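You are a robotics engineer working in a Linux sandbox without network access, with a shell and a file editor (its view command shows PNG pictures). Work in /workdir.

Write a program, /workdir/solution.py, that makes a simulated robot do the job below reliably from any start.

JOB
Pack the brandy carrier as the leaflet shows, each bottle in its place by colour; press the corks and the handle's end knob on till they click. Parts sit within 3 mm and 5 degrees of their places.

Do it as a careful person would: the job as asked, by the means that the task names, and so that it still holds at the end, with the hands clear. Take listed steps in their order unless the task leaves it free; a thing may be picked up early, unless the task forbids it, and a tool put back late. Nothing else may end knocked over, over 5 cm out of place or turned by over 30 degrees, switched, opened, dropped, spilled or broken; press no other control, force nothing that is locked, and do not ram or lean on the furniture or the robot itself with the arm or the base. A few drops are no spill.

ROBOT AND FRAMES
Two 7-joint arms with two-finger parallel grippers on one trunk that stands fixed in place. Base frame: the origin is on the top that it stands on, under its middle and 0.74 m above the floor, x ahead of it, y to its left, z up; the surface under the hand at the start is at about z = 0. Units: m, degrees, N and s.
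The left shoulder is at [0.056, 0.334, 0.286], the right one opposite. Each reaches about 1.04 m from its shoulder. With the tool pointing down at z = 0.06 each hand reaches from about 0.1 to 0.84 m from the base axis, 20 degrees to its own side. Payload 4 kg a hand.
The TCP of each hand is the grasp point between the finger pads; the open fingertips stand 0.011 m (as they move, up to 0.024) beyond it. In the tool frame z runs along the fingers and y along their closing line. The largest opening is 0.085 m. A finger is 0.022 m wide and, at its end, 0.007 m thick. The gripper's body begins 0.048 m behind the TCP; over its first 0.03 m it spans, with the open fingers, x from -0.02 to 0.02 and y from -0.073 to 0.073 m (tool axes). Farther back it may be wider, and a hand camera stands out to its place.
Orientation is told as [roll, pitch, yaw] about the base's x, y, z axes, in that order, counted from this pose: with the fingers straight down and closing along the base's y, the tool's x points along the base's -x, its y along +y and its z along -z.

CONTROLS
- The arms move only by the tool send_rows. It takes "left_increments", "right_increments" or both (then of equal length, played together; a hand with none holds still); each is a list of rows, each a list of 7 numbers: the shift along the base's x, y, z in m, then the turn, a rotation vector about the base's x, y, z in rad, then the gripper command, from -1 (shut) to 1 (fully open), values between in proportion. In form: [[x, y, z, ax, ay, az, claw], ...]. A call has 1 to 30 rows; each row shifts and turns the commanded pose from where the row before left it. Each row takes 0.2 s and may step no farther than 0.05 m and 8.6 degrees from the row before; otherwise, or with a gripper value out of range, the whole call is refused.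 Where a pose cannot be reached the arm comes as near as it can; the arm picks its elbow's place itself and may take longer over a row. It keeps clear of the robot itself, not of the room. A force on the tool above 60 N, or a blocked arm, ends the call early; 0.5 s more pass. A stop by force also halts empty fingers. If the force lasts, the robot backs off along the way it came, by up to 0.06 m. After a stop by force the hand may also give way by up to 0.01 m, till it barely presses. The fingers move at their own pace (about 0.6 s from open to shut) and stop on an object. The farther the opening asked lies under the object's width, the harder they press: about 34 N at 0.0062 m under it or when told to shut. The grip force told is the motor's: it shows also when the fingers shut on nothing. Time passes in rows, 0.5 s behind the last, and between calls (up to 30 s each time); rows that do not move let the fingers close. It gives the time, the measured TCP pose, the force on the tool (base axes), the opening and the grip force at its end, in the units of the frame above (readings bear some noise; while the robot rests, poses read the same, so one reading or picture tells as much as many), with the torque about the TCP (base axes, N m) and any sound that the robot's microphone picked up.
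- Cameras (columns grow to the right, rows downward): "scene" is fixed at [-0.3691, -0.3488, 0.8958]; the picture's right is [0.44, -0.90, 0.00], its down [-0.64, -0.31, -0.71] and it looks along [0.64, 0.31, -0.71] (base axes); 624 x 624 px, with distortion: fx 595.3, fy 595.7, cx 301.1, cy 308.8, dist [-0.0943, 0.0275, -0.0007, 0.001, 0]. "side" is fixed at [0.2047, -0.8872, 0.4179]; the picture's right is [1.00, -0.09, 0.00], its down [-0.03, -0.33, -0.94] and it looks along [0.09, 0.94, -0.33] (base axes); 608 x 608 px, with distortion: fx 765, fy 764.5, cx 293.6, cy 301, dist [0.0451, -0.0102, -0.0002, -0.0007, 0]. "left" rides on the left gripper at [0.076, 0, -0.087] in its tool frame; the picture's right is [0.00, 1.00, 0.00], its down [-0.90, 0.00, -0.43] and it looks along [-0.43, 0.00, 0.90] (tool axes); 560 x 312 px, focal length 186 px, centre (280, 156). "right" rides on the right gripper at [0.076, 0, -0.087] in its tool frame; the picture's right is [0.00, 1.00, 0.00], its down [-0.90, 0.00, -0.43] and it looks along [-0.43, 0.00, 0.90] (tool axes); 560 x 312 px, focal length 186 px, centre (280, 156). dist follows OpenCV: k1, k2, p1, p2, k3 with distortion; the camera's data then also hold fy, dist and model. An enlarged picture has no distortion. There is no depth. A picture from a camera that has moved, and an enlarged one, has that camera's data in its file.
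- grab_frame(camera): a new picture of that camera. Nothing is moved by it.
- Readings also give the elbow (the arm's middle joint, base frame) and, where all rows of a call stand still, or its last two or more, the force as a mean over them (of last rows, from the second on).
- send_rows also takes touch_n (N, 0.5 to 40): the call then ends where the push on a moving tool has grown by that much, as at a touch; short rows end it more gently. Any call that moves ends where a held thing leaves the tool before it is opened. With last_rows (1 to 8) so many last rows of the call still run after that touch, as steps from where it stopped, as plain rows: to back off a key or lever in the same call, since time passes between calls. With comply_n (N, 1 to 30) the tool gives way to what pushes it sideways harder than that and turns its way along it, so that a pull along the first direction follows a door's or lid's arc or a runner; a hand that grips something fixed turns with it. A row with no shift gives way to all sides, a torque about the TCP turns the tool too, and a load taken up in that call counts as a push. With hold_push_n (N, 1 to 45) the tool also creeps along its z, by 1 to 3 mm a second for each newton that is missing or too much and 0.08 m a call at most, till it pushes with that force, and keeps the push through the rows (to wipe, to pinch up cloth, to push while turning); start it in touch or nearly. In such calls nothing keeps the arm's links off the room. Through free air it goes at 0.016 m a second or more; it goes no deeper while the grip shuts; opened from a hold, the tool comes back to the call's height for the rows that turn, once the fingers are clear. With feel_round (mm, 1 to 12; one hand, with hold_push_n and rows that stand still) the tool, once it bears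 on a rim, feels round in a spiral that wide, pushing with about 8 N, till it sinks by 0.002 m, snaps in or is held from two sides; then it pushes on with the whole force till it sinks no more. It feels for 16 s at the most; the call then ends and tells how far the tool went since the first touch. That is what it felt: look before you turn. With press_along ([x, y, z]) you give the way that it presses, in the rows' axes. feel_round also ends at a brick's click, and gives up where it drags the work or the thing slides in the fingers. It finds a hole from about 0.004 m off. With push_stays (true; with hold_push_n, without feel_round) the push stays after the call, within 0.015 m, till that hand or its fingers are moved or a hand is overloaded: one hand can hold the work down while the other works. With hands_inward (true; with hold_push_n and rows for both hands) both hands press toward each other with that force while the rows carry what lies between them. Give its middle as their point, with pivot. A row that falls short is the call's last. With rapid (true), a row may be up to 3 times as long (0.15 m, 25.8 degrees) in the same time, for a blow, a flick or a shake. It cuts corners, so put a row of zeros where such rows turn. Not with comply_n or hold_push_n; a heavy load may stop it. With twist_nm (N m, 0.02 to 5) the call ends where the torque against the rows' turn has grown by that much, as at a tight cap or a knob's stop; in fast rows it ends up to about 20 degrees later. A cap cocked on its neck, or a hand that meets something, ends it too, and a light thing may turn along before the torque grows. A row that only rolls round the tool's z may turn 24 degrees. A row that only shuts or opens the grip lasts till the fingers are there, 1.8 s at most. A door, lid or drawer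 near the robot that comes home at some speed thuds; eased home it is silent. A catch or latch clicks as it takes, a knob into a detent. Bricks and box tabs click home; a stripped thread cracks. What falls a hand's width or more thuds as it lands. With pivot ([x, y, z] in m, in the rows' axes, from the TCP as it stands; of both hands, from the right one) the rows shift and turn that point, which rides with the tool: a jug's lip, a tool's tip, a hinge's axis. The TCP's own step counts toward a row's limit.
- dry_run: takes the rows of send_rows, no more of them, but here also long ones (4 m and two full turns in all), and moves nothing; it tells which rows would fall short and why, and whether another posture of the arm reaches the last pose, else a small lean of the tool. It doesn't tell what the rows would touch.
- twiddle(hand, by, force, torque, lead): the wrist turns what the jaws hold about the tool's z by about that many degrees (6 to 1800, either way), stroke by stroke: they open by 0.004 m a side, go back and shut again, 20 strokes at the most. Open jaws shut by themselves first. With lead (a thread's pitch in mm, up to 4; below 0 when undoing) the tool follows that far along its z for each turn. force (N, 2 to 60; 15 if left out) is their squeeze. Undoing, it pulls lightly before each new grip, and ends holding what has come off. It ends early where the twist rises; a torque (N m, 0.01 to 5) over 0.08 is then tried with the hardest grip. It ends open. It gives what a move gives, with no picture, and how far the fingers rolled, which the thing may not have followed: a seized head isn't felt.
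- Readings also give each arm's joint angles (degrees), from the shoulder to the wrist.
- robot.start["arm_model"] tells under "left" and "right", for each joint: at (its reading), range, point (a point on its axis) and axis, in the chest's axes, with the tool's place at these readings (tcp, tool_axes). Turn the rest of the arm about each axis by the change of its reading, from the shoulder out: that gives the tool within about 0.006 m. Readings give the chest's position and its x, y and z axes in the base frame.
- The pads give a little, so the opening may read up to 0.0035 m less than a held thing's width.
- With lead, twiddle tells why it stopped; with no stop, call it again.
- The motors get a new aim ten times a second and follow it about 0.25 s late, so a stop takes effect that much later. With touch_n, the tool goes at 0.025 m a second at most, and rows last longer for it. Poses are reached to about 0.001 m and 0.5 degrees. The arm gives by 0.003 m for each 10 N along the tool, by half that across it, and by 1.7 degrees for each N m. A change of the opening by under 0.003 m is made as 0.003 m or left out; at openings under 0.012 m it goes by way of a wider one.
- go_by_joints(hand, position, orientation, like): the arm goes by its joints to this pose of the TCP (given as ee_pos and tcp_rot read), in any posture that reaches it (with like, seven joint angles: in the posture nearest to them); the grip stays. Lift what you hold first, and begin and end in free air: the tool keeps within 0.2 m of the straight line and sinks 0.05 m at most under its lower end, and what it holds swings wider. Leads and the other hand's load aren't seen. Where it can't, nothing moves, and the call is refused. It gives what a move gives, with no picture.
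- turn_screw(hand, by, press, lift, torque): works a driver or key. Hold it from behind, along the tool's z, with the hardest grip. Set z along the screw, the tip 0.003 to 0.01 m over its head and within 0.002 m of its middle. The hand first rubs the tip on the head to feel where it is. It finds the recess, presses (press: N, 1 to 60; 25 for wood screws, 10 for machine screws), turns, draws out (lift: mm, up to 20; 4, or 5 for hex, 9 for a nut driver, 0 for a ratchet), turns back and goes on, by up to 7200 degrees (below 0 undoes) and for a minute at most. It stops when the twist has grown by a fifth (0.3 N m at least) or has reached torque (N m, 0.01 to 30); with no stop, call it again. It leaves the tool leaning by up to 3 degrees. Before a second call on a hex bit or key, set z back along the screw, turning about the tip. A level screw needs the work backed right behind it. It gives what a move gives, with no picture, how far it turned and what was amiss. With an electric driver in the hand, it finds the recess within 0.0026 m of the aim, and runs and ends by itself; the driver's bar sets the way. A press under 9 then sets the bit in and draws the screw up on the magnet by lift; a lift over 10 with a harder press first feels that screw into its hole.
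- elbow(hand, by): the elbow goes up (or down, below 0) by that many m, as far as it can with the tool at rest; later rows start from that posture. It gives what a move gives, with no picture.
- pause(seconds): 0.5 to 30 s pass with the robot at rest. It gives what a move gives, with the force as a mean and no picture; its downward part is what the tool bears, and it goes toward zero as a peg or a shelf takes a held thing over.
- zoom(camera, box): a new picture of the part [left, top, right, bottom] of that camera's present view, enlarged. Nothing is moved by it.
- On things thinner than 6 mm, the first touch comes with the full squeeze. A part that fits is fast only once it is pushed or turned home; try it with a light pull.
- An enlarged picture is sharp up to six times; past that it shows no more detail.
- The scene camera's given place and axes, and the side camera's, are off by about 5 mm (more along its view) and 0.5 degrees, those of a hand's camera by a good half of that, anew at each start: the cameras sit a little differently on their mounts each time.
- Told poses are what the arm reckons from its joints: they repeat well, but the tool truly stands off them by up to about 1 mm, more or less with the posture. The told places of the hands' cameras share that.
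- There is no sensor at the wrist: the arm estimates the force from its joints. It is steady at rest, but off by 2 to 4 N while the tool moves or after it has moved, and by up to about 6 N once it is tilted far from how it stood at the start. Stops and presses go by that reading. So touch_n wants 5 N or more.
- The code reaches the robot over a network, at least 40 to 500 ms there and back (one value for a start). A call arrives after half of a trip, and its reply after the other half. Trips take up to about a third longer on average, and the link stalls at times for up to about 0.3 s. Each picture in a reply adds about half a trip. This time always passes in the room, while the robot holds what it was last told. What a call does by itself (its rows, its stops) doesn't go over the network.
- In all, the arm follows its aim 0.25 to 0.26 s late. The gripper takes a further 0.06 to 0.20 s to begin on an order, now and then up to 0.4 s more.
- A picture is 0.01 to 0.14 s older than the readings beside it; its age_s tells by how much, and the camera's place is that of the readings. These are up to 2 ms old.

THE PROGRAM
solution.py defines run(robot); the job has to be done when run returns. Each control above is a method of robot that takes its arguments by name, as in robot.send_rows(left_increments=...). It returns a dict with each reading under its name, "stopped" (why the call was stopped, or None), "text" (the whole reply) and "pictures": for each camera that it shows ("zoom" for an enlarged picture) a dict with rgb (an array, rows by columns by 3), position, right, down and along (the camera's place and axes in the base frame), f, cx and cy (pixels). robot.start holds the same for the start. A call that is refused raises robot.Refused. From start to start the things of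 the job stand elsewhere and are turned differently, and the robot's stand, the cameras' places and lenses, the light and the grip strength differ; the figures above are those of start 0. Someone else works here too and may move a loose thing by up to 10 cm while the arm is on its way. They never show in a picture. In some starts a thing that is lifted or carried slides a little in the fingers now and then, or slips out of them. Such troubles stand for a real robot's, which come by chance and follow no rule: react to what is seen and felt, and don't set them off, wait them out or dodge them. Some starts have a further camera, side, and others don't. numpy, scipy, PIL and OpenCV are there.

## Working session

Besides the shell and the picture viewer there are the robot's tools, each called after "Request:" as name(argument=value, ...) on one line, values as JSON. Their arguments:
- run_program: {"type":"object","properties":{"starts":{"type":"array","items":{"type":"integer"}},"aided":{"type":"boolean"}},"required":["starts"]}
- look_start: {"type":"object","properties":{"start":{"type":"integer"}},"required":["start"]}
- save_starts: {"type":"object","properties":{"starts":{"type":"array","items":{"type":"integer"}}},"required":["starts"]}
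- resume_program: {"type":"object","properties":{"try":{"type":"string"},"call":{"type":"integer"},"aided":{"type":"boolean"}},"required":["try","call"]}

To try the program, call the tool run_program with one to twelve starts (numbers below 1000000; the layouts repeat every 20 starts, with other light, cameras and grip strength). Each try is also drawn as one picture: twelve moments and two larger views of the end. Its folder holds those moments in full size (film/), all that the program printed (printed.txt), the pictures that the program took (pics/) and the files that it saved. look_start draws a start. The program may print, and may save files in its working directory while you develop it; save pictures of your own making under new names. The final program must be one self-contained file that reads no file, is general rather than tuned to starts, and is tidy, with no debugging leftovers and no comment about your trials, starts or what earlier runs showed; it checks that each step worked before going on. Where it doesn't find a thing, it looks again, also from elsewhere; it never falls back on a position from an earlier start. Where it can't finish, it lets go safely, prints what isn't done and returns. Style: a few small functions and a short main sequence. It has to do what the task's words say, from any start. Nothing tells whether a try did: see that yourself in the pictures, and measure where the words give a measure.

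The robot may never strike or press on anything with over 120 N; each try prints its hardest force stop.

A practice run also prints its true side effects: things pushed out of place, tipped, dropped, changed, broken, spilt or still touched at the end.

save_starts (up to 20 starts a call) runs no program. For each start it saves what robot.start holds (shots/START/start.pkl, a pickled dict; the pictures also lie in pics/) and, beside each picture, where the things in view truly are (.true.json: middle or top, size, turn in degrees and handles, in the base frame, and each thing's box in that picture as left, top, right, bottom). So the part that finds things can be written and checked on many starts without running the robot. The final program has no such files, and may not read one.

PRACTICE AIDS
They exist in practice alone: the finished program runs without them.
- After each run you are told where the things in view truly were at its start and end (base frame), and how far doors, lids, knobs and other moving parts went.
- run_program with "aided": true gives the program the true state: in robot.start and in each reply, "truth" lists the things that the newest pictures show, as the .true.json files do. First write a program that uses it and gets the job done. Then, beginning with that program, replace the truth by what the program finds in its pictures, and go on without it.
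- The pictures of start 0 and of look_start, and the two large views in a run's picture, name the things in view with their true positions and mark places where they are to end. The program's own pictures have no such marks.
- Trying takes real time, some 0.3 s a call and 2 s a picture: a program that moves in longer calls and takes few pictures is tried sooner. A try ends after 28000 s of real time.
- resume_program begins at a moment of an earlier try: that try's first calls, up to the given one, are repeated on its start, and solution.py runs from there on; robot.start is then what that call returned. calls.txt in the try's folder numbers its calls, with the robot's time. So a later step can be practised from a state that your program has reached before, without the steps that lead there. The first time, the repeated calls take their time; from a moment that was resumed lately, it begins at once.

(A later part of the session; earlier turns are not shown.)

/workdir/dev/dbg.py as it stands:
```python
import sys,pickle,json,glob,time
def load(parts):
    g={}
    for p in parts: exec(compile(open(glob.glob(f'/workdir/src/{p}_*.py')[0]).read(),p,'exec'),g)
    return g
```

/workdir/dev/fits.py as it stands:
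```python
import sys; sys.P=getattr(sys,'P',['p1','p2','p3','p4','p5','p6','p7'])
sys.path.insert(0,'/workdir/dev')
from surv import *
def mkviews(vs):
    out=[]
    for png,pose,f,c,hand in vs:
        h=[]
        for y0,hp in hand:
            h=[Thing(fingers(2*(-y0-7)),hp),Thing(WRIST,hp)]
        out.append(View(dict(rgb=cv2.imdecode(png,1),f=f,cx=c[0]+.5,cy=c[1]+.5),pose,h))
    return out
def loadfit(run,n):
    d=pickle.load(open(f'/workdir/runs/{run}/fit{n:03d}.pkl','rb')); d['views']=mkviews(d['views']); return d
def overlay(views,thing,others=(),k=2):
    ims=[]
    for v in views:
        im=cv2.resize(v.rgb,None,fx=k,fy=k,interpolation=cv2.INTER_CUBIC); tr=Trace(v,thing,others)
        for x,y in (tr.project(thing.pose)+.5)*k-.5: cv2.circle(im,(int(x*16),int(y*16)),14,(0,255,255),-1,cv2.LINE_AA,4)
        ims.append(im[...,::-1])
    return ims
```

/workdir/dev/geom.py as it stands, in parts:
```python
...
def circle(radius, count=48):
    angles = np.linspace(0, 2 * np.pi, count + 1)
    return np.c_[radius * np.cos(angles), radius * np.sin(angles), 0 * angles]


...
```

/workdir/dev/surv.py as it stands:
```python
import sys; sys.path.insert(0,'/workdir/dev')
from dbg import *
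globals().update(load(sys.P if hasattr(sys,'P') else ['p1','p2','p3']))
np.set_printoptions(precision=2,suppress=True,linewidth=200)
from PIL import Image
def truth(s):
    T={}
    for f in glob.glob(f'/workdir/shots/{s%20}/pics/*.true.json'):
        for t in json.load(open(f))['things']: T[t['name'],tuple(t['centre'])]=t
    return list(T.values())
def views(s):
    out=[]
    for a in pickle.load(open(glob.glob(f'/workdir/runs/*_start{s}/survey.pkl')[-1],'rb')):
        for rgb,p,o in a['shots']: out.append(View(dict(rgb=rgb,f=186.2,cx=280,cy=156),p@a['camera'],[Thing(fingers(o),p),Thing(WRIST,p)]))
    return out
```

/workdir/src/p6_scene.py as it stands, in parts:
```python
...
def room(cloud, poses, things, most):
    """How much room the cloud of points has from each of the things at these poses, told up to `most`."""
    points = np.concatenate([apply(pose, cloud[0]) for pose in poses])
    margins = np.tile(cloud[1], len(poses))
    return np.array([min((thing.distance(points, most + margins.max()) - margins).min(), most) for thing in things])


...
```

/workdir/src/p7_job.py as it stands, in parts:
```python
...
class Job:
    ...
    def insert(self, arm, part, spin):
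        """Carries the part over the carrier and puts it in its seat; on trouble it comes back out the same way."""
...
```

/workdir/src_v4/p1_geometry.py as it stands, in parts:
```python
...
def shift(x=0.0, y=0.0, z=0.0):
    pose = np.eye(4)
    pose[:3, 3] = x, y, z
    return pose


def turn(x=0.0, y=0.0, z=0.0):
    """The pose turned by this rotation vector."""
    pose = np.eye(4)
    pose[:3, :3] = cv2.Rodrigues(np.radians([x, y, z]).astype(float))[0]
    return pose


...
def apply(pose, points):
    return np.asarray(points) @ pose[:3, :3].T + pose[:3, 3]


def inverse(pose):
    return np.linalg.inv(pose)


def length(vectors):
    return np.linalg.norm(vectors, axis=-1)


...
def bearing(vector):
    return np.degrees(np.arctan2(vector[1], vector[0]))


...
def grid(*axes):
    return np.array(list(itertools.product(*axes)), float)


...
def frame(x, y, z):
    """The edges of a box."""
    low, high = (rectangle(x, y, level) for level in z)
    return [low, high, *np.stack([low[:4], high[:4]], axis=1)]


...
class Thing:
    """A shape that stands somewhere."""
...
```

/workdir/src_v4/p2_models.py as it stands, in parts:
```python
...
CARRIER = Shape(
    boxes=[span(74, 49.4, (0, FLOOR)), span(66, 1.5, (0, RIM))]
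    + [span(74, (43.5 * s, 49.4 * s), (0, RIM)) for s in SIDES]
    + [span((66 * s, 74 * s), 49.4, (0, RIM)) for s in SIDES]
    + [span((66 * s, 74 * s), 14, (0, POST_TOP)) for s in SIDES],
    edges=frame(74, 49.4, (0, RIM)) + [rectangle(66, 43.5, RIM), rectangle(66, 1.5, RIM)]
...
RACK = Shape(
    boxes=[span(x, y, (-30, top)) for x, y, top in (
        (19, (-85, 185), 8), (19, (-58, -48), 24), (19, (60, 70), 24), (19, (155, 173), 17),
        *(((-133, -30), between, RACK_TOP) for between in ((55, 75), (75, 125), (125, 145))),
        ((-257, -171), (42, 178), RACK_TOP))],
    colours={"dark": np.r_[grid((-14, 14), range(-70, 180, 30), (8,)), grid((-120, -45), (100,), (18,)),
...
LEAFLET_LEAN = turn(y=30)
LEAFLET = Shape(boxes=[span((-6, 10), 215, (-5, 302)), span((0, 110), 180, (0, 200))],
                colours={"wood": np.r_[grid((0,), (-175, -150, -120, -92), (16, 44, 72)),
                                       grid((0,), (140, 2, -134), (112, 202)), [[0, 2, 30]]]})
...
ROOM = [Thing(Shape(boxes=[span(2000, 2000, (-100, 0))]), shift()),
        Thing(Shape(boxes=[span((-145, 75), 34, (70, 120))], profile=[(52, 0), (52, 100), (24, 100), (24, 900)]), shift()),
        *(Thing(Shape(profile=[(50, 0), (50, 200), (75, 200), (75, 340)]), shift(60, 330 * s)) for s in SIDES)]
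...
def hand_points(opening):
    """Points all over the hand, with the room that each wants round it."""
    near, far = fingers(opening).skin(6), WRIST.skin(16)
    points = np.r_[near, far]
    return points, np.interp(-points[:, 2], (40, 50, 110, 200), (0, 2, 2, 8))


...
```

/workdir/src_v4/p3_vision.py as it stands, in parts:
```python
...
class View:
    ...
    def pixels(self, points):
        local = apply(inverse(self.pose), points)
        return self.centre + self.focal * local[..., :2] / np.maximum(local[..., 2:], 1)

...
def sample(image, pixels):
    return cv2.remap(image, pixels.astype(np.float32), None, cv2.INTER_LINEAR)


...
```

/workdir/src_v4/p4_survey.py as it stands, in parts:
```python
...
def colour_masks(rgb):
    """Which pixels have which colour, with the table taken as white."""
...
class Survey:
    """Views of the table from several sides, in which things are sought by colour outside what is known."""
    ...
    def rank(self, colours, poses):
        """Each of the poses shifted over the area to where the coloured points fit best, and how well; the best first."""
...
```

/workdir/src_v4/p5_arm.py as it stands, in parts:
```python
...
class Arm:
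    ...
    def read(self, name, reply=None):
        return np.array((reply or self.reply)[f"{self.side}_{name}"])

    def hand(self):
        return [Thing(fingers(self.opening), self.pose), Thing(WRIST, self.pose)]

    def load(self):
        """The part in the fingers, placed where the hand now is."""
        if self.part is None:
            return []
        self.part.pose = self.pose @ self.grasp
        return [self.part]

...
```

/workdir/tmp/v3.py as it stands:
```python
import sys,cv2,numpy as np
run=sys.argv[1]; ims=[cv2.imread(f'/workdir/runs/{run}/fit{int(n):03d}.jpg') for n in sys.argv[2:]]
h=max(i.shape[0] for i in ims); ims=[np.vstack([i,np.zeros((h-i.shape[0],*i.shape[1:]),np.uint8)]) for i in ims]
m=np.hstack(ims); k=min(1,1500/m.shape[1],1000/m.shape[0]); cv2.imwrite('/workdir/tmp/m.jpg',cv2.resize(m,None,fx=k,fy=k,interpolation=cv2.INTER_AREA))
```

```bash
cd /workdir; awk '/^insert left left card/{f=1} f&&/^TROUBLE in pack/{g=1} g&&/^pack right card/{exit} g' runs/019_start400/log.txt | sed -E "s/ +/ /g; s/ cpu.*//; s/\[ /[/g" | grep -E "plan|touch_n|carrier share|^insert|^take|^advance" | cut -c1-170 | head -30; grep -n -E " 16[0-9]\.| 17[0-9]\." runs/019_start400/calls.txt | cut -c1-200 | head -20; ls runs/019_start400/film; grep "carrier share" runs/019_start400/log.txt | awk '{print $1,$4,$(NF-6),$(NF-5),$(NF-4)}' | sed -n '1~12p' | head -20
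```

```text
 201.4 l n2 {'touch_n': 7} -> [343.6 -124.3 59.1] h-0.2 t-15.0 err[0.3 0.2 9.7 0.3 -0.2 -0.1] F[0. -0. 0.] w2.7 g16 e77 stopped in row 1: the force on the tool changed by
take_stock left card
 fit20 carrier share 0.51 d[-0.85 1.16 0. 0. 0. 3.15] at [485.24 300.72 0. ] yaw -92.8
 plan5 left pick [344.3 -124.6 56. ] h0.0 t-15.2 put [510.6 322. 63.9] h-2.8 t-15.0 c7.8
take left left card 
 328.6 l n3 {'touch_n': 7} -> [341.7 -123.6 57.4] h-0.1 t-15.1 err[-0.2 0.5 0.4 0.1 -0.1 0. ] F[-0. -2. 0.] w26.9 g0 e72 
insert left left card 
 fit22 carrier share 0.82 d[0.02 0.29 -0.53 0. 0. 0.01] at [485.53 300.68 -0.53] yaw -92.8
 fit23 carrier share 0.82 d[0.02 0.3 -0.53 0. 0. 0. ] at [485.54 300.68 -0.53] yaw -92.8
advance left left card 
 343.5 l n1 {'touch_n': 7} -> [512.7 321.9 135. ] h-2.6 t-16.9 err[0.6 0.1 15.3 -0.3 -0.8 0.3] F[0. -1. 1.] w2.7 g16 e60 stopped in row 2: the force on the tool changed b
 344.9 l n1 {'touch_n': 7} -> [513. 321.9 126.3] h-3.1 t-17.5 err[-0.6 0.2 6.6 -0.3 -0.2 -0.2] F[-1. -1. 1.] w2.7 g16 e61 stopped in row 4: the force on the tool changed 
 345.9 l n1 {'touch_n': 7} -> [511.4 321.7 120. ] h-3.1 t-17.9 err[0.8 -0.2 0.3 0.2 0.2 -0.2] F[-1. -2. 2.] w2.7 g16 e60 
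 fit26 carrier share 0.76 d[0.14 -0.3 -0.26 0. 0. 0.06] at [485.23 300.55 -0.79] yaw -92.8
 fit27 carrier share 0.76 d[0.14 -0.3 -0.26 0. 0. 0.06] at [485.23 300.55 -0.79] yaw -92.8
 355.7 l n5 {'touch_n': 7} -> [511.8 321.4 61.4] h-3.2 t-14.9 err[0.3 -0.3 4.6 0.3 0.2 -0.3] F[0. -1. 1.] w2.7 g16 e62 stopped in row 3: the force on the tool changed by 
 fit30 carrier share 0.63 d[0.43 2.18 -0.4 0. 0. -0.78] at [487.38 300.02 -1.19] yaw -93.6
 fit31 carrier share 0.62 d[0.35 2.27 -0.31 0. 0. -0.82] at [487.48 300.09 -1.1 ] yaw -93.6
54:54 162.5 s send_rows
55:55 162.6 s zoom
56:56 162.7 s zoom
57:57 165.0 s send_rows
58:58 168.4 s send_rows
59:59 169.6 s send_rows
60:60 170.9 s send_rows
61:61 172.0 s send_rows
62:62 173.0 s send_rows
63:63 179.6 s send_rows
00_0s.png
01_41s.png
02_106s.png
03_163s.png
04_261s.png
05_423s.png
06_591s.png
07_903s.png
08_1055s.png
09_1238s.png
10_1532s.png
11_1752s.png
fit5 0.57 96.19 0. ]
fit26 0.76 [485.23 300.55 -0.79]
fit50 0.85 [489.41 300.36 -0.14]
fit74 0.85 [489.64 300.03 0.19]
fit98 0.84 [489.35 300.43 0.12]
fit124 0.56 300.88 0. ]
fit150 0.73 [489.66 300.79 -0.36]
fit175 0.78 [489.38 300.23 0.07]
fit201 0.72 [489.97 300.63 0.44]
fit232 0.66 [489.87 299.38 -1.07]
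fit259 0.74 304.1 0.4 ]
fit285 0.84 [492.44 336.04 0.12]
fit309 0.75 [492.34 335.85 0.31]
fit330 0.80 [494.81 335.91 0.29]
```

View /workdir/runs/019_start400/film.png

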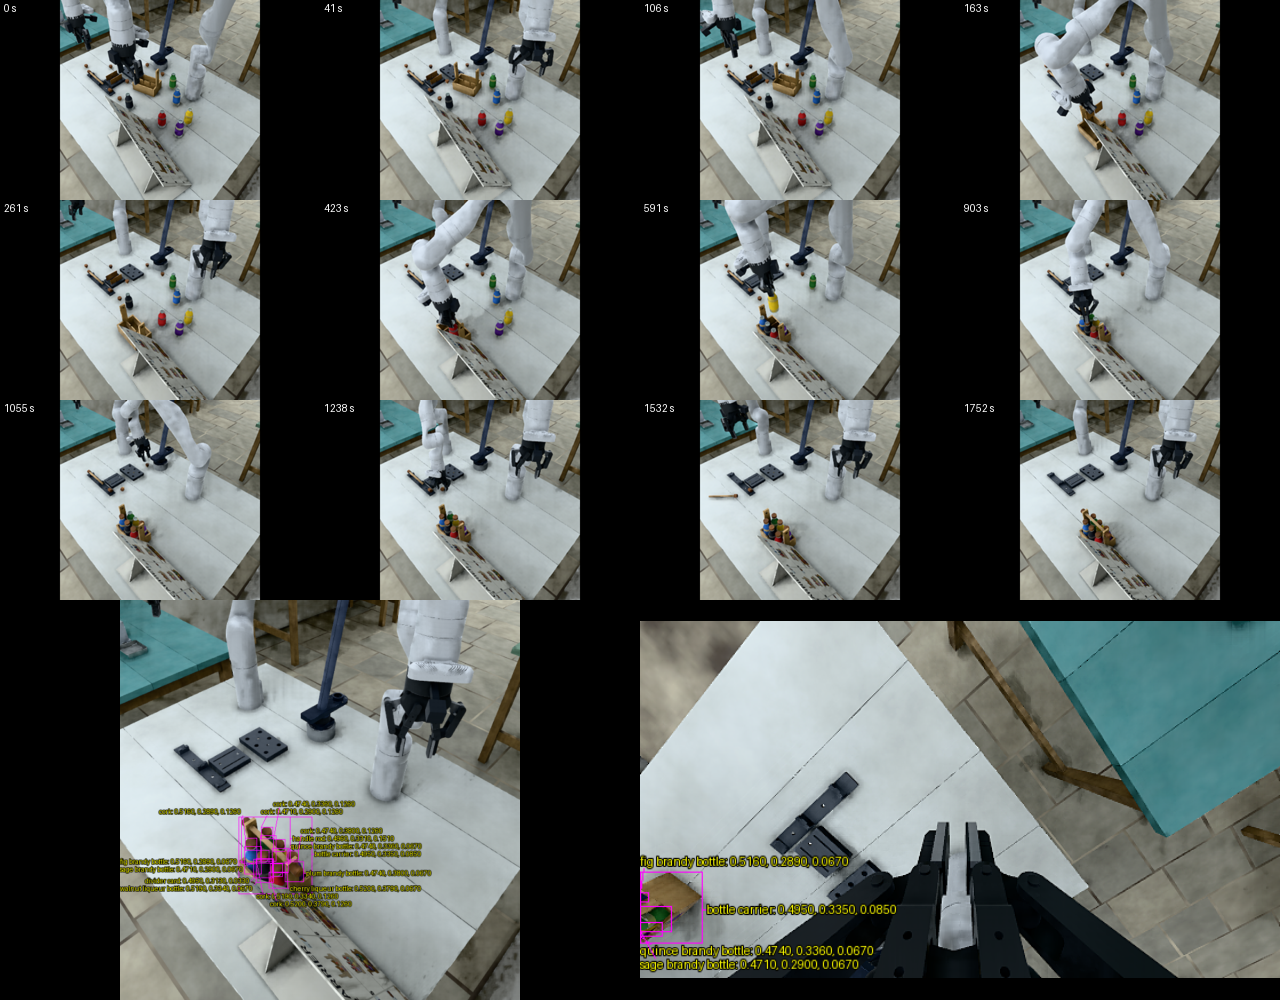

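```bash
cd /workdir; python3 -c "
import cv2,numpy as np
a=cv2.imread('runs/019_start400/film/03_163s.png'); print(a.shape)
b=cv2.imread('runs/019_start400/fit014.jpg'); c=cv2.imread('runs/019_start400/fit027.jpg')
h=900
ims=[cv2.resize(x,(int(x.shape[1]*h/x.shape[0]),h),interpolation=cv2.INTER_AREA) for x in (a[50:450,100:500],b)]
cv2.imwrite('tmp/m.jpg',np.hstack(ims))"; awk '/^insert right handle rod/{f=1} f&&/^recover/{exit} f' runs/019_start400/log.txt | sed -E "s/ +/ /g; s/ cpu.*//; s/\[ /[/g" | awk '!/^ fit/ || NR%2==0' | cut -c1-175 | tail -52
```

```text
(400, 640, 3)
insert right handle rod 
 1379.2 r n34 -> [478. 31.3 211.6] h267.6 t-29.9 err[-0.1 0.2 0.1 -0. -0.3 0. ] F[-1. -1. 2.] w21.8 g21 e28 
 fit240 carrier share 0.78 d[-2.49 0.48 1.06 0. 0. -0.58] at [490.45 301.84 -0.02] yaw -93.1
 fit242 handle rod share 0.87 d[-0.32 -0.03 -1.13 -0.04 0.19 -0.08] at [478.63 34.14 195.87] yaw -44.4
 1382.0 r n1 -> [476. 33.6 211.9] h267.1 t-30.2 err[-0. 0.4 0.1 0.2 0.1 0.2] F[-0. -2. 1.] w21.8 g20 e27 
advance right handle rod 
 1384.4 r n1 {'touch_n': 7} -> [476. 33.4 168.5] h266.6 t-30.1 err[-0. 0.2 -0.3 0.1 0.2 -0.2] F[0. -2. 3.] w21.8 g21 e24 
 fit243 carrier share 0.74 d[-0.11 -0.05 0.14 0. 0. 0.03] at [490.39 301.67 0.27] yaw -93.0
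 fit245 handle rod share 0.90 d[0.03 -0.03 -0.13 0.02 -0.01 0.01] at [475.97 36.45 151.25] yaw 147.0
 1387.1 r n1 -> [475.9 33. 169.1] h266.7 t-29.8 err[-0.2 -0.3 0.2 -0.2 -0.3 -0.2] F[0. -2. 2.] w21.8 g21 e26 
 1389.3 r n1 {'touch_n': 7} -> [477.2 51.9 169.3] h267.1 t-30.0 err[0.1 0.6 0.4 -0. 0.1 0.2] F[0. -2. 3.] w22.1 g21 e25 
advance right handle rod 
 1390.1 r n1 {'touch_n': 7} -> [476.6 51. 168.8] h267.0 t-30.0 err[-0.5 -0.3 -0.1 -0. 0.1 0.1] F[0. -2. 3.] w22.1 g21 e26 
 fit247 carrier share 0.77 d[-0.1 -0.06 0.06 0. 0. 0.05] at [490.34 301.78 0.33] yaw -93.0
 fit249 handle rod share 0.89 d[0.15 0.08 -0.02 0.03 -0.26 0.1 ] at [476.63 54.28 152.52] yaw 122.1
 1392.8 r n1 -> [477.9 51.2 169.3] h267.0 t-29.7 err[0.6 -0.4 0.3 -0.1 -0.3 -0.1] F[0. -2. 3.] w21.8 g21 e26 
 1404.3 r n4 {'touch_n': 7} -> [482.9 174.2 168.6] h266.9 t-29.9 err[-0.7 0.8 -0.4 0.2 0.1 -0.1] F[0. -2. 2.] w21.8 g21 e33 
advance right handle rod 
 1405.1 r n1 {'touch_n': 7} -> [483.5 173.1 169.8] h267.5 t-29.9 err[-0.1 -0.3 0.8 0.2 0.1 0.5] F[0. -1. 1.] w21.8 g21 e33 
 fit251 carrier share 0.71 d[1.15 0.08 0.11 0. 0. -0.12] at [490.36 300.63 0.44] yaw -93.1
 fit253 handle rod share 0.77 d[0.03 -0. -0.05 -0. -0.49 -0.01] at [483.93 176.27 152.77] yaw 99.6
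 1407.6 r n1 -> [483.2 172.4 169.1] h266.6 t-29.0 err[-0.2 0.1 -0. -0.3 -0.2 -0.3] F[1. -1. 2.] w21.8 g21 e35 
 1410.0 r n1 {'touch_n': 7} -> [484.5 184.2 168.4] h267.0 t-29.0 err[0.1 -6.1 -0.7 -0.3 -0.2 0.1] F[0. -1. 2.] w21.8 g20 e36 stopped in row 8: the force on the tool changed by
 1411.1 r n1 {'touch_n': 7} -> [483.1 172.2 169.9] h266.9 t-29.2 err[-0.3 -0.1 -0.7 -0.1 0.2 -0. ] F[2. -0. 0.] w21.8 g21 e34 
 fit256 carrier share 0.80 d[-3.05 0.14 0.02 0. 0. -0.03] at [490.67 303.67 0.46] yaw -93.1
 fit258 handle rod share 0.74 d[0.38 -0.01 0.12 -0.06 -0.83 -0.11] at [483.13 174.84 153.49] yaw 104.3
 1413.9 r n1 -> [482.6 175.2 170.5] h266.8 t-29.7 err[-1. -0. -0.2 -0. -0. 0.1] F[0. -2. -0.] w21.8 g20 e33 
 fit259 carrier share 0.74 d[-0.56 0.1 -0.11 0. 0. -0.06] at [490.78 304.1 0.4 ] yaw -93.2
 fit261 handle rod share 0.81 d[0.11 0. -0.01 0.02 -0.5 0.04] at [483.17 178.9 153.6 ] yaw 88.5
 1416.5 r n1 -> [483.4 175.9 170.7] h266.9 t-29.5 err[-0.2 -0. 0.1 0.3 -0.1 0.2] F[-0. -1. -1.] w21.8 g21 e33 
 1418.7 r n1 {'touch_n': 7} -> [486.3 192.6 171.3] h266.6 t-29.0 err[1.7 -1.3 0.7 -0.2 0.1 -0. ] F[-0. -7. 1.] w21.8 g21 e35 
advance right handle rod 
 1419.5 r n1 {'touch_n': 7} -> [485.4 193.6 170.9] h266.3 t-29.0 err[0.8 -0.3 1.8 -0.2 -0.1 -0.4] F[1. -7. 3.] w21.8 g21 e36 
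 fit263 carrier share 0.68 d[-5.26 0.7 0.3 0. 0. -0.12] at [491.77 309.31 0.7 ] yaw -93.3
 fit265 handle rod share 0.75 d[0.01 -0.05 -0.02 -0.15 -0.02 -0.29] at [485.56 196.15 154.14] yaw -83.8
 1421.9 r n1 -> [485.5 199.3 169.2] h266.2 t-29.7 err[0.2 0.1 -0.2 0.5 -0.2 -0. ] F[0. -7. 3.] w21.8 g21 e35 
 fit268 carrier share 0.70 d[-7.31 -0.01 -0.22 0. 0. 0.23] at [492.18 316.61 0.48] yaw -93.1
 fit270 handle rod share 0.78 d[0.3 -0.02 -0.64 -0.01 0.23 -0.02] at [485.38 201.77 153. ] yaw 65.0
 1424.4 r n1 -> [486.3 206.3 169.4] h266.5 t-29.4 err[0.2 -0.1 0.3 0.1 0. 0.1] F[1. -7. 3.] w21.8 g21 e36 
 fit271 carrier share 0.79 d[-5.79 -0.2 0.04 0. 0. 0.15] at [492.29 322.4 0.52] yaw -92.9
 fit273 handle rod share 0.74 d[0.13 0. -0.01 -0. -0.31 0. ] at [486.37 208.86 152.37] yaw 101.1
 1426.9 r n1 -> [486.4 212.3 169.3] h266.5 t-28.7 err[-0.1 0. 0.1 -0.3 -0. -0.1] F[0. -7. 2.] w21.8 g21 e38 
 fit276 carrier share 0.71 d[-6.84 0.09 0.1 0. 0. -0.26] at [492.73 329.23 0.62] yaw -93.2
 fit278 handle rod share 0.73 d[0.16 -0.01 -0.18 0.05 -0.61 0.09] at [486.85 215.16 152.98] yaw 78.4
 1429.3 r n1 -> [486. 219.1 169.4] h266.4 t-28.6 err[-0.5 -0.1 0.1 0.2 -0.1 -0.1] F[0. -7. 3.] w21.8 g21 e38 
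TROUBLE in advance: the handle rod keeps moving
 1438.7 r n2 -> [474.9 64.1 210.7] h266.6 t-28.6 err[-2.8 2.6 -1.6 0.2 -0. 0.2] F[1. -2. 1.] w21.8 g21 e28 
TROUBLE in insert: the handle rod keeps moving
TROUBLE in pack: the handle rod keeps moving
```

View /workdir/tmp/m.jpg

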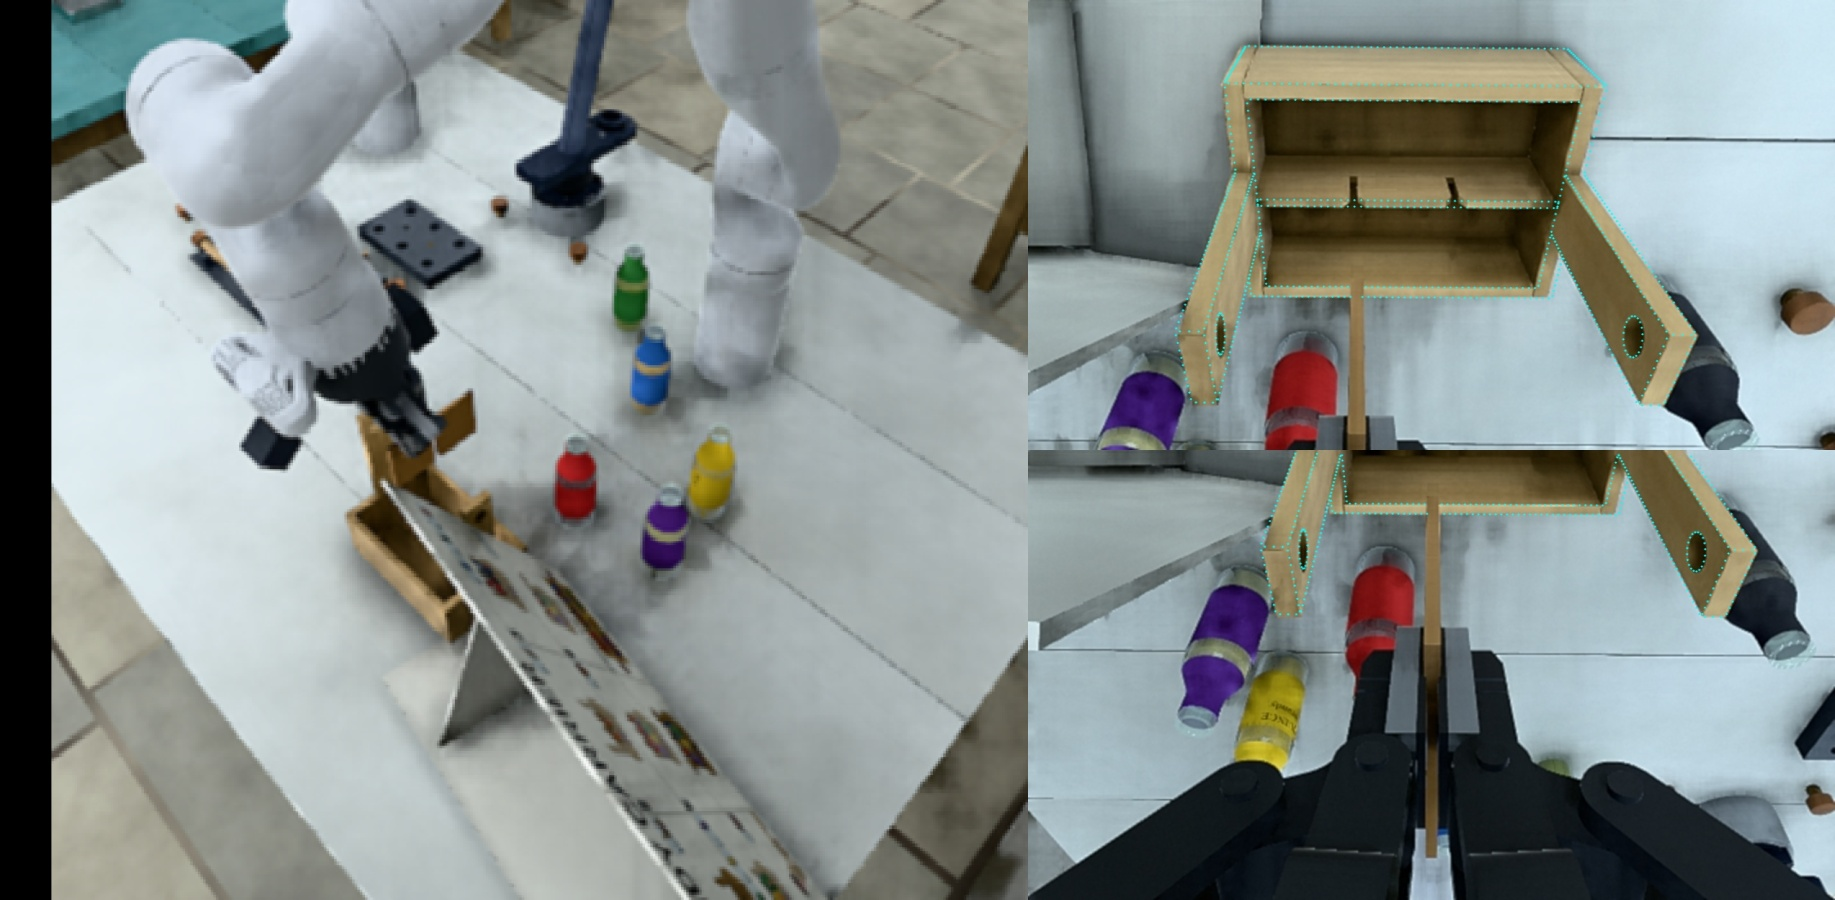

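```bash
cd /workdir; export OMP_NUM_THREADS=1; cat > tmp/lf.py <<'E'
import sys; sys.path.insert(0,'/workdir/dev')
from fits import *
run=sys.argv[1]
d=pickle.load(open(sorted(glob.glob(f'/workdir/runs/{run}/plan*.pkl'))[0],'rb')); lf=d['fixed'][1]; print(lf[:3,3],bearing(lf[:,1])-90)
s=pickle.load(open(f'/workdir/runs/{run}/survey01.pkl','rb')); vs=mkviews(s['views'])
ims=[]
for v in vs[4:]:
    im=cv2.resize(v.rgb,None,fx=1.5,fy=1.5)
    for b in LEAFLET.boxes:
        for line in frame(*b.T):
            pts=np.concatenate([np.linspace(a,c,40) for a,c in zip(line,line[1:])]); P=apply(lf,pts); ok=apply(inverse(v.pose),P)[:,2]>30
            for x,y in v.pixels(P)[ok]*1.5: cv2.circle(im,(int(x),int(y)),1,(255,0,0),-1)
    ims.append(im[...,::-1])
cv2.imwrite('tmp/m.jpg',np.vstack([np.hstack(ims[:2]),np.hstack(ims[2:])]))
print(apply(lf,[[0,-210,0],[0,-210,297],[0,210,297]]))
f=loadfit(run,13); tool=f['views'][0].hand[0].pose
for dz in (0,-30,-60,-70,-100,-150,-180):
    print(dz, room(hand_points(3),[shift(z=dz)@tool],[Thing(LEAFLET,lf)],100))
E
python3 tmp/lf.py 019_start400
```

```text
[ 508. -540.    0.] 27.999999999999986
[[ 606.59 -725.42    0.  ]
 [ 737.71 -655.7   257.21]
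 [ 540.53 -284.86  257.21]]Traceback (most recent call last):
  File "/workdir/tmp/lf.py", line 16, in <module>
    f=loadfit(run,13); tool=f['views'][0].hand[0].pose
  File "/workdir/dev/fits.py", line 13, in loadfit
    d=pickle.load(open(f'/workdir/runs/{run}/fit{n:03d}.pkl','rb')); d['views']=mkviews(d['views']); return d
                  ~~~~^^^^^^^^^^^^^^^^^^^^^^^^^^^^^^^^^^^^^^^^^^^^
FileNotFoundError: [Errno 2] No such file or directory: '/workdir/runs/019_start400/fit013.pkl'
```

View /workdir/tmp/m.jpg

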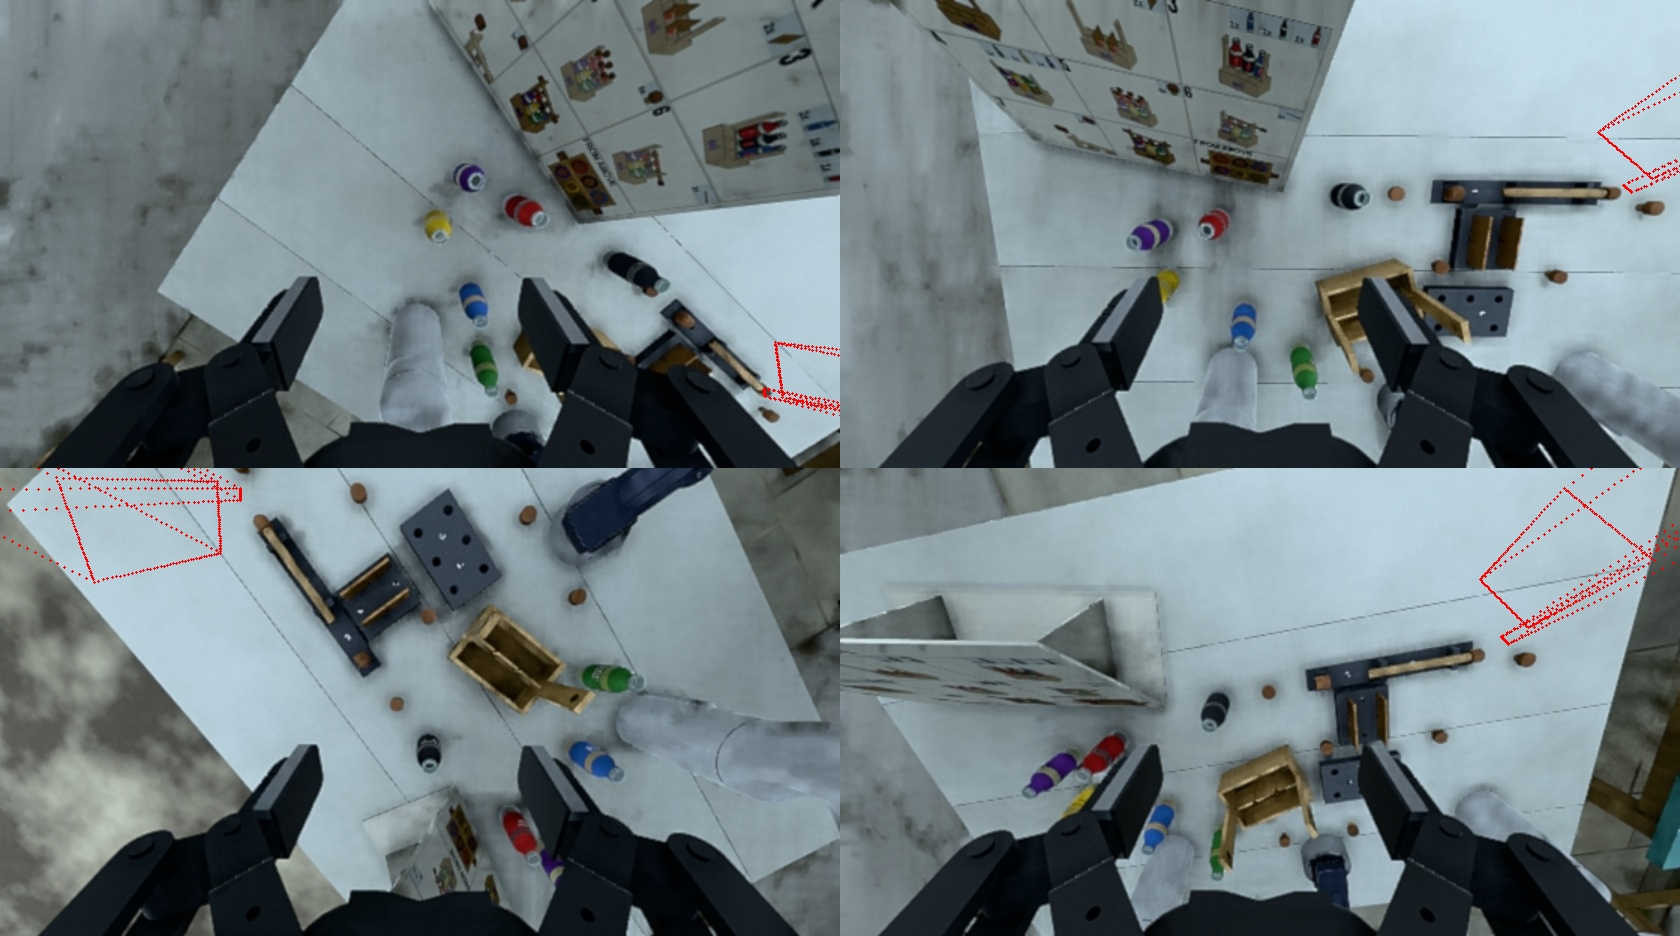

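```bash
cd /workdir; export OMP_NUM_THREADS=1 OPENBLAS_NUM_THREADS=1; cat > tmp/lf2.py <<'E'
import sys; sys.path.insert(0,'/workdir/dev')
from fits import *
import collections
R=collections.defaultdict(list)
for d in sorted(glob.glob('/workdir/runs/01[2-9]_start*')):
    fs=sorted(glob.glob(d+'/plan*.pkl'))
    if not fs: continue
    fx=pickle.load(open(fs[0],'rb'))['fixed']; lf=fx[1]
    if not isinstance(lf,np.ndarray): lf=getattr(lf,'pose',None)
    if lf is None: continue
    s=int(d.split('start')[1]); R[s%20].append((d.split('/')[-1].replace('start',''),lf[:2,3].round().tolist(),round(bearing(lf[:,1])-90)))
for k in sorted(R): print(k,*[f"{a}:{b[0]:.0f},{b[1]:.0f},{c}" for a,b,c in R[k]])
E
python3 tmp/lf2.py; ls runs/*/survey01.pkl | wc -l
```

```text
0 012_20:440,448,-12 015_200:448,448,-16 017_300:504,-540,28 018_320:436,444,-12 019_400:508,-540,28
1 014_101:600,316,0 015_201:600,316,0 017_301:600,316,0 018_321:600,320,0
2 015_202:548,300,-16 017_302:548,300,-16 018_322:548,300,-16 019_402:548,300,-16
3 014_103:536,384,-8 015_203:552,412,-12 017_303:536,384,-8
4 014_104:584,316,0 018_324:584,316,0
5 012_25:476,344,0 014_105:472,348,0 015_205:472,348,0 017_305:472,348,0 019_405:472,348,0
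6 012_26:480,288,4 015_206:480,288,4 017_306:480,288,4 019_406:480,288,4
7 014_107:588,228,-4 018_327:588,228,-4
8 014_108:452,300,0 018_328:452,300,0
9 012_29:560,232,8 014_109:564,228,8 015_209:564,232,8 017_309:556,228,12
10 014_110:596,268,4 018_330:596,268,4
11 015_211:552,272,8 017_311:552,272,8 019_411:552,272,8
12 012_32:584,272,0 018_332:580,272,0 019_412:580,272,0
13 012_13:556,228,-4 015_213:556,224,-4 017_313:556,228,-4 019_413:560,228,-4
14 012_14:584,312,-8 015_214:584,312,-8 017_314:584,308,-8 019_414:584,308,-8
15 012_35:528,288,4 014_115:528,288,4 016_115:528,284,4 018_335:528,284,4 019_415:528,288,4
16 012_36:568,364,-4 014_116:564,360,-4 018_336:564,364,-4
17 012_17:472,232,0 015_217:472,232,0 017_317:472,232,0 018_337:472,232,0 019_417:472,236,0
18 012_18:568,292,4 014_118:568,288,4 015_218:572,292,4 017_318:564,288,8 019_418:572,292,4
19 012_19:552,260,-8 014_119:548,260,-8 018_339:548,260,-8 019_419:552,264,-8
85
```

```bash
cd /workdir; export OMP_NUM_THREADS=1 OPENBLAS_NUM_THREADS=1; cat > tmp/lf3.py <<'E'
import sys; sys.path.insert(0,'/workdir/dev')
from fits import *
# rectified pictures of the sheet
REF={0:(440,448,-13),1:(600,316,0),3:(536,384,-8),17:(472,232,0),9:(562,230,8)}
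ims=[]
for run in ('019_start400','017_start300','012_start20','015_start203','018_start321','019_start417'):
    s=int(run.split('start')[1])%20; x,y,a=REF[s]; lf=shift(x,y)@turn(z=a)@LEAFLET_LEAN
    vs=mkviews(pickle.load(open(f'runs/{run}/survey01.pkl','rb'))['views'])
    Z,Y=np.meshgrid(np.arange(330,-30,-2.),np.arange(250,-250,-2.),indexing='ij'); P=apply(lf,np.dstack([0*Y,Y,Z]))
    row=[]
    for v in (vs[1],vs[2],vs[4],vs[5],vs[6]): row.append(sample(v.rgb,v.pixels(P)))
    row.append(sample(np.dstack([colour_masks(vs[5].rgb)['wood']*255]*3).astype(np.uint8),vs[5].pixels(P)))
    ims.append(np.hstack(row))
cv2.imwrite('tmp/m.jpg',np.vstack(ims)[...,::-1])
E
python3 tmp/lf3.py
```

```text
(no output)
```

View /workdir/tmp/m.jpg

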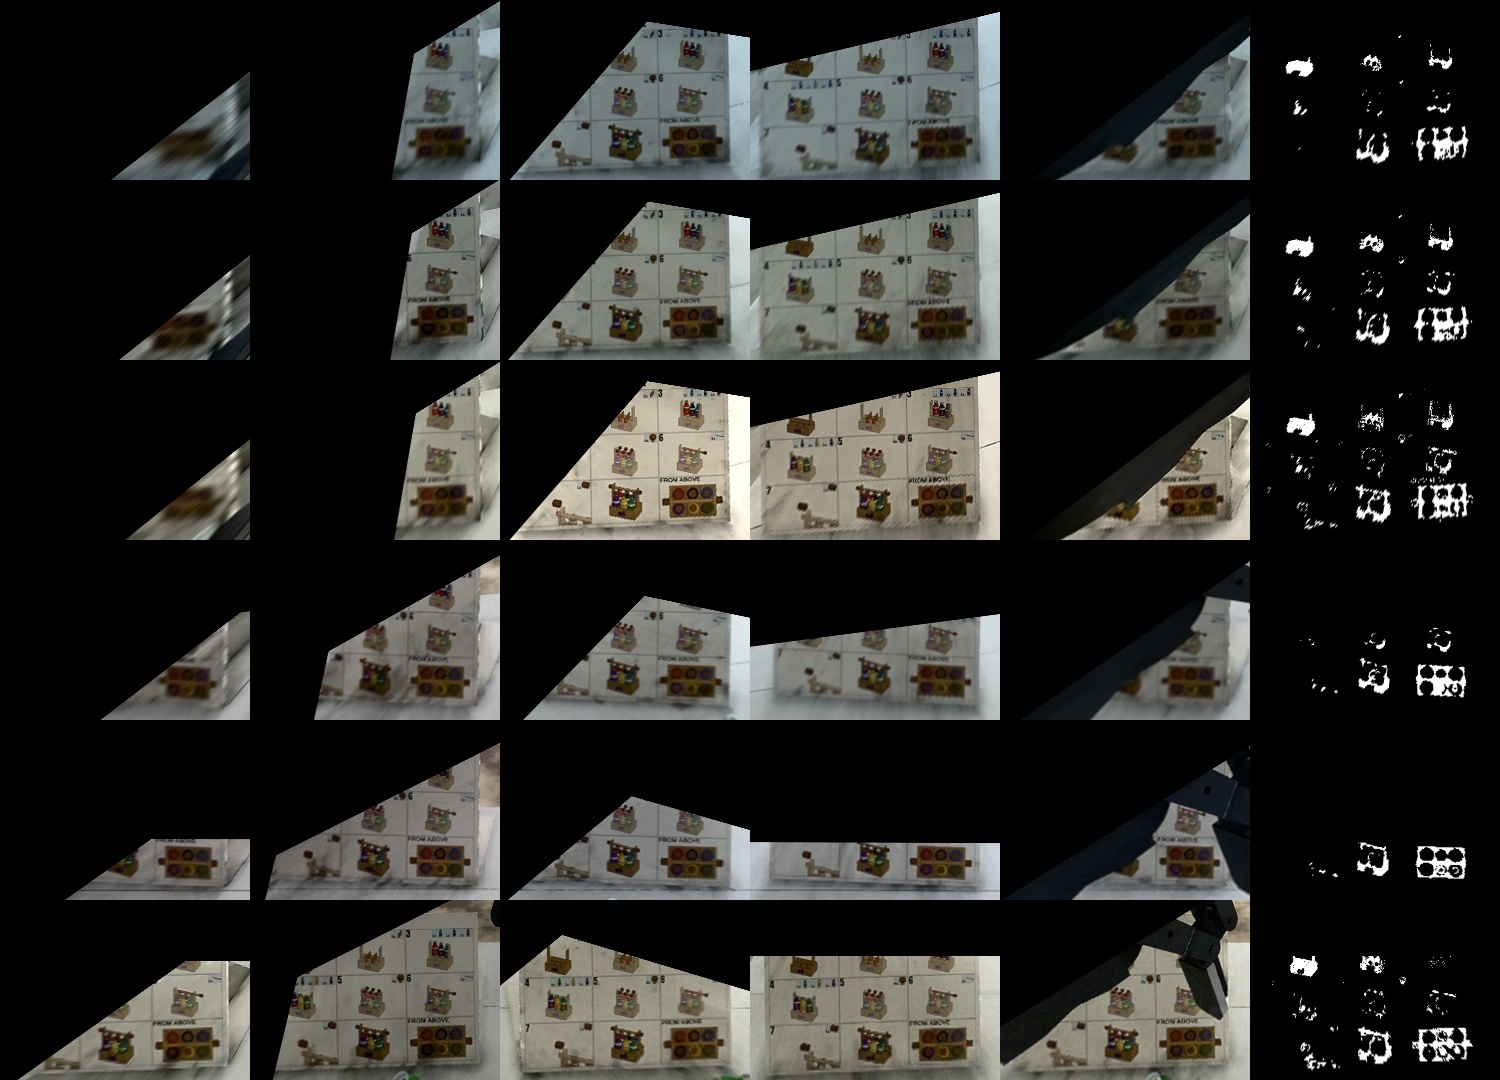

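```bash
cd /workdir; export OMP_NUM_THREADS=1 OPENBLAS_NUM_THREADS=1; cat > tmp/lf4.py <<'E'
import sys; sys.path.insert(0,'/workdir/dev')
from fits import *
import dbg
REF={0:(440,448,-13),1:(600,316,0),2:(548,300,-16),3:(536,384,-8),4:(584,316,0),5:(472,348,0),6:(480,288,4),7:(588,228,-4),8:(452,300,0),9:(562,230,8),10:(596,268,4),11:(552,272,8),12:(582,272,0),13:(556,228,-4),14:(584,310,-8),15:(528,286,4),16:(566,364,-4),17:(472,232,0),18:(568,292,4),19:(550,260,-8)}
def masks(rgb):
    rgb = rgb.astype(np.float32)
    bright, spread = rgb.max(axis=2), np.ptp(rgb, axis=2)
    pale = (spread < 0.2 * bright) & (bright >= np.median(bright))
    white = np.median(rgb[pale], axis=0) if pale.any() else np.float32(190)
    h,s,v = cv2.split(cv2.cvtColor(rgb / white, cv2.COLOR_RGB2HSV))
    ink=(s>0.25)&(v>0.05); warm=ink&((h+40)%360<130)
    loc=cv2.morphologyEx(v,cv2.MORPH_CLOSE,np.ones((41,41))); dark=(v<0.7*loc)
    return dict(ink=ink,paper=~ink,warm=warm,nwarm=~warm,dark=dark,ndark=~dark,dw=dark&warm,ndw=~(dark&warm))
INK=np.r_[grid((0,),(-175,-150,-120,-92),(18,44,70)),grid((0,),(-18,2,20),(30,55)),grid((0,),(140,2,-134),(116,205))]
PAP=np.r_[grid((0,),(-200,-70,-45,50,90),(25,60)),grid((0,),(-180,-70,70),(125,)),grid((0,),(-134,0),(98,170))]
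V={'old':LEAFLET.colours,'warm':{'warm':INK},'warm+':{'warm':INK,'nwarm':PAP},'ink+':{'ink':INK,'paper':PAP},'dark+':{'dark':INK,'ndark':PAP},'dw':{'dw':INK}}
runs=sorted(glob.glob('runs/01[2-9]_start*/survey01.pkl'))[int(sys.argv[1])::int(sys.argv[2])]
leans=[turn(z=a)@LEAFLET_LEAN for a in range(-60,91,4)]
for f in runs:
    run=f.split('/')[1]; s=int(run.split('start')[1])%20; x,y,a=REF[s]
    vs=mkviews(pickle.load(open(f,'rb'))['views'])
    pl=sorted(glob.glob(f'runs/{run}/plan*.pkl'))
    if not pl: continue
    d=pickle.load(open(pl[0],'rb')); rk=d['fixed'][0]
    known=ROOM[1:]+[Thing(RACK,rk),Thing(CARRIER,d['parts'][0][1])]
    S=Survey(vs,known)
    for m,v in zip(S.masks,vs): m.update(masks(v.rgb))
    out=[]
    for k,col in V.items():
        r=S.rank(col,leans); p,sc=r[0]; e=length(p[:2,3]-(x,y)); ea=bearing(p[:,1])-90-a
        false=max([q for pp,q in r if length(pp[:2,3]-(x,y))>100] or [0])
        out.append(f"{k} {sc:.2f}/{false:.2f} e{e:.0f},{ea:.0f}")
    print(run.replace('start',''),' | '.join(out),flush=True)
E
(timeout 560 python3 tmp/lf4.py 0 2 > tmp/o0.txt &  timeout 560 python3 tmp/lf4.py 1 2 > tmp/o1.txt; wait); cat tmp/o0.txt tmp/o1.txt | sort > tmp/o.txt; wc -l tmp/o.txt; python3 - <<'E'
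import re,collections,numpy as np
R=collections.defaultdict(list)
for l in open('/workdir/tmp/o.txt'):
    for k,s,f,e,a in re.findall(r"(\S+) ([\d.]+)/([\d.]+) e(\d+),(-?\d+)",l): R[k].append((float(s),float(f),int(e),abs(int(a)),l.split()[0]))
for k,v in R.items():
    a=np.array([x[:4] for x in v]); print(k,'min score',a[:,0].min(),'max false',a[:,1].max(),'margin pct',np.percentile(a[:,0]-a[:,1],[0,5,50]).round(2),'err',np.percentile(a[:,2],[50,90,100]),'ang',np.percentile(a[:,3],[50,90,100]),[x[4] for x in v if x[2]>20][:8])
E
```

```text
73 tmp/o.txt
old min score 0.28 max false 0.35 margin pct [0.   0.01 0.14] err [  2.    5.6 990. ] ang [ 0.   0.8 41. ] ['015_203', '017_300', '019_400']
warm min score 0.43 max false 0.46 margin pct [0.05 0.16 0.26] err [ 4.  9. 13.] ang [0. 4. 4.] []
warm+ min score 0.58 max false 0.58 margin pct [0.07 0.1  0.17] err [4. 8. 9.] ang [0. 4. 4.] []
ink+ min score 0.6 max false 0.59 margin pct [0.08 0.11 0.17] err [4. 8. 9.] ang [0. 4. 4.] []
dark+ min score 0.66 max false 0.61 margin pct [0.09 0.12 0.18] err [ 4.  9. 17.] ang [0. 4. 4.] []
dw min score 0.42 max false 0.42 margin pct [0.14 0.21 0.3 ] err [ 4.  9. 13.] ang [0. 4. 4.] []
```

```bash
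cd /workdir; cat > tmp/st.py <<'E'
import glob,re,collections
C=collections.Counter(); N=collections.Counter(); ex=collections.defaultdict(list)
for f in sorted(glob.glob('runs/01[4589]_start*/log.txt')):
    L=open(f).read().splitlines(); i=0
    for i,l in enumerate(L):
        if l.startswith('insert'): leg=0
        if l.startswith('advance'):
            kind=l.split()[-1]; leg+=1; j=i+1; n=0
            while j<len(L) and L[j].startswith(' '): n+='touch_n' in L[j]; j+=1
            N[kind,leg]+=1
            if n>2: C[kind,leg]+=1; ex[kind,leg].append((f.split('/')[1].replace('start',''),n))
for k in N: print(k,C[k],'/',N[k],ex[k][:12])
E
python3 tmp/st.py; python3 tmp/v3.py 019_start400 254 258 262
```

```text
('card', 1) 2 / 48 [('019_400', 5), ('019_400', 4)]
('bottle', 1) 1 / 183 [('019_400', 4)]
('cork', 1) 1 / 158 [('019_412', 10)]
('rod', 1) 0 / 36 []
('rod', 2) 0 / 34 []
('rod', 3) 4 / 34 [('014_107', 8), ('019_400', 4), ('019_400', 4), ('019_402', 4)]
('rod', 4) 0 / 34 []
('knob', 1) 6 / 22 [('014_103', 4), ('014_104', 4), ('014_108', 4), ('019_402', 4), ('019_414', 4), ('019_417', 4)]
```

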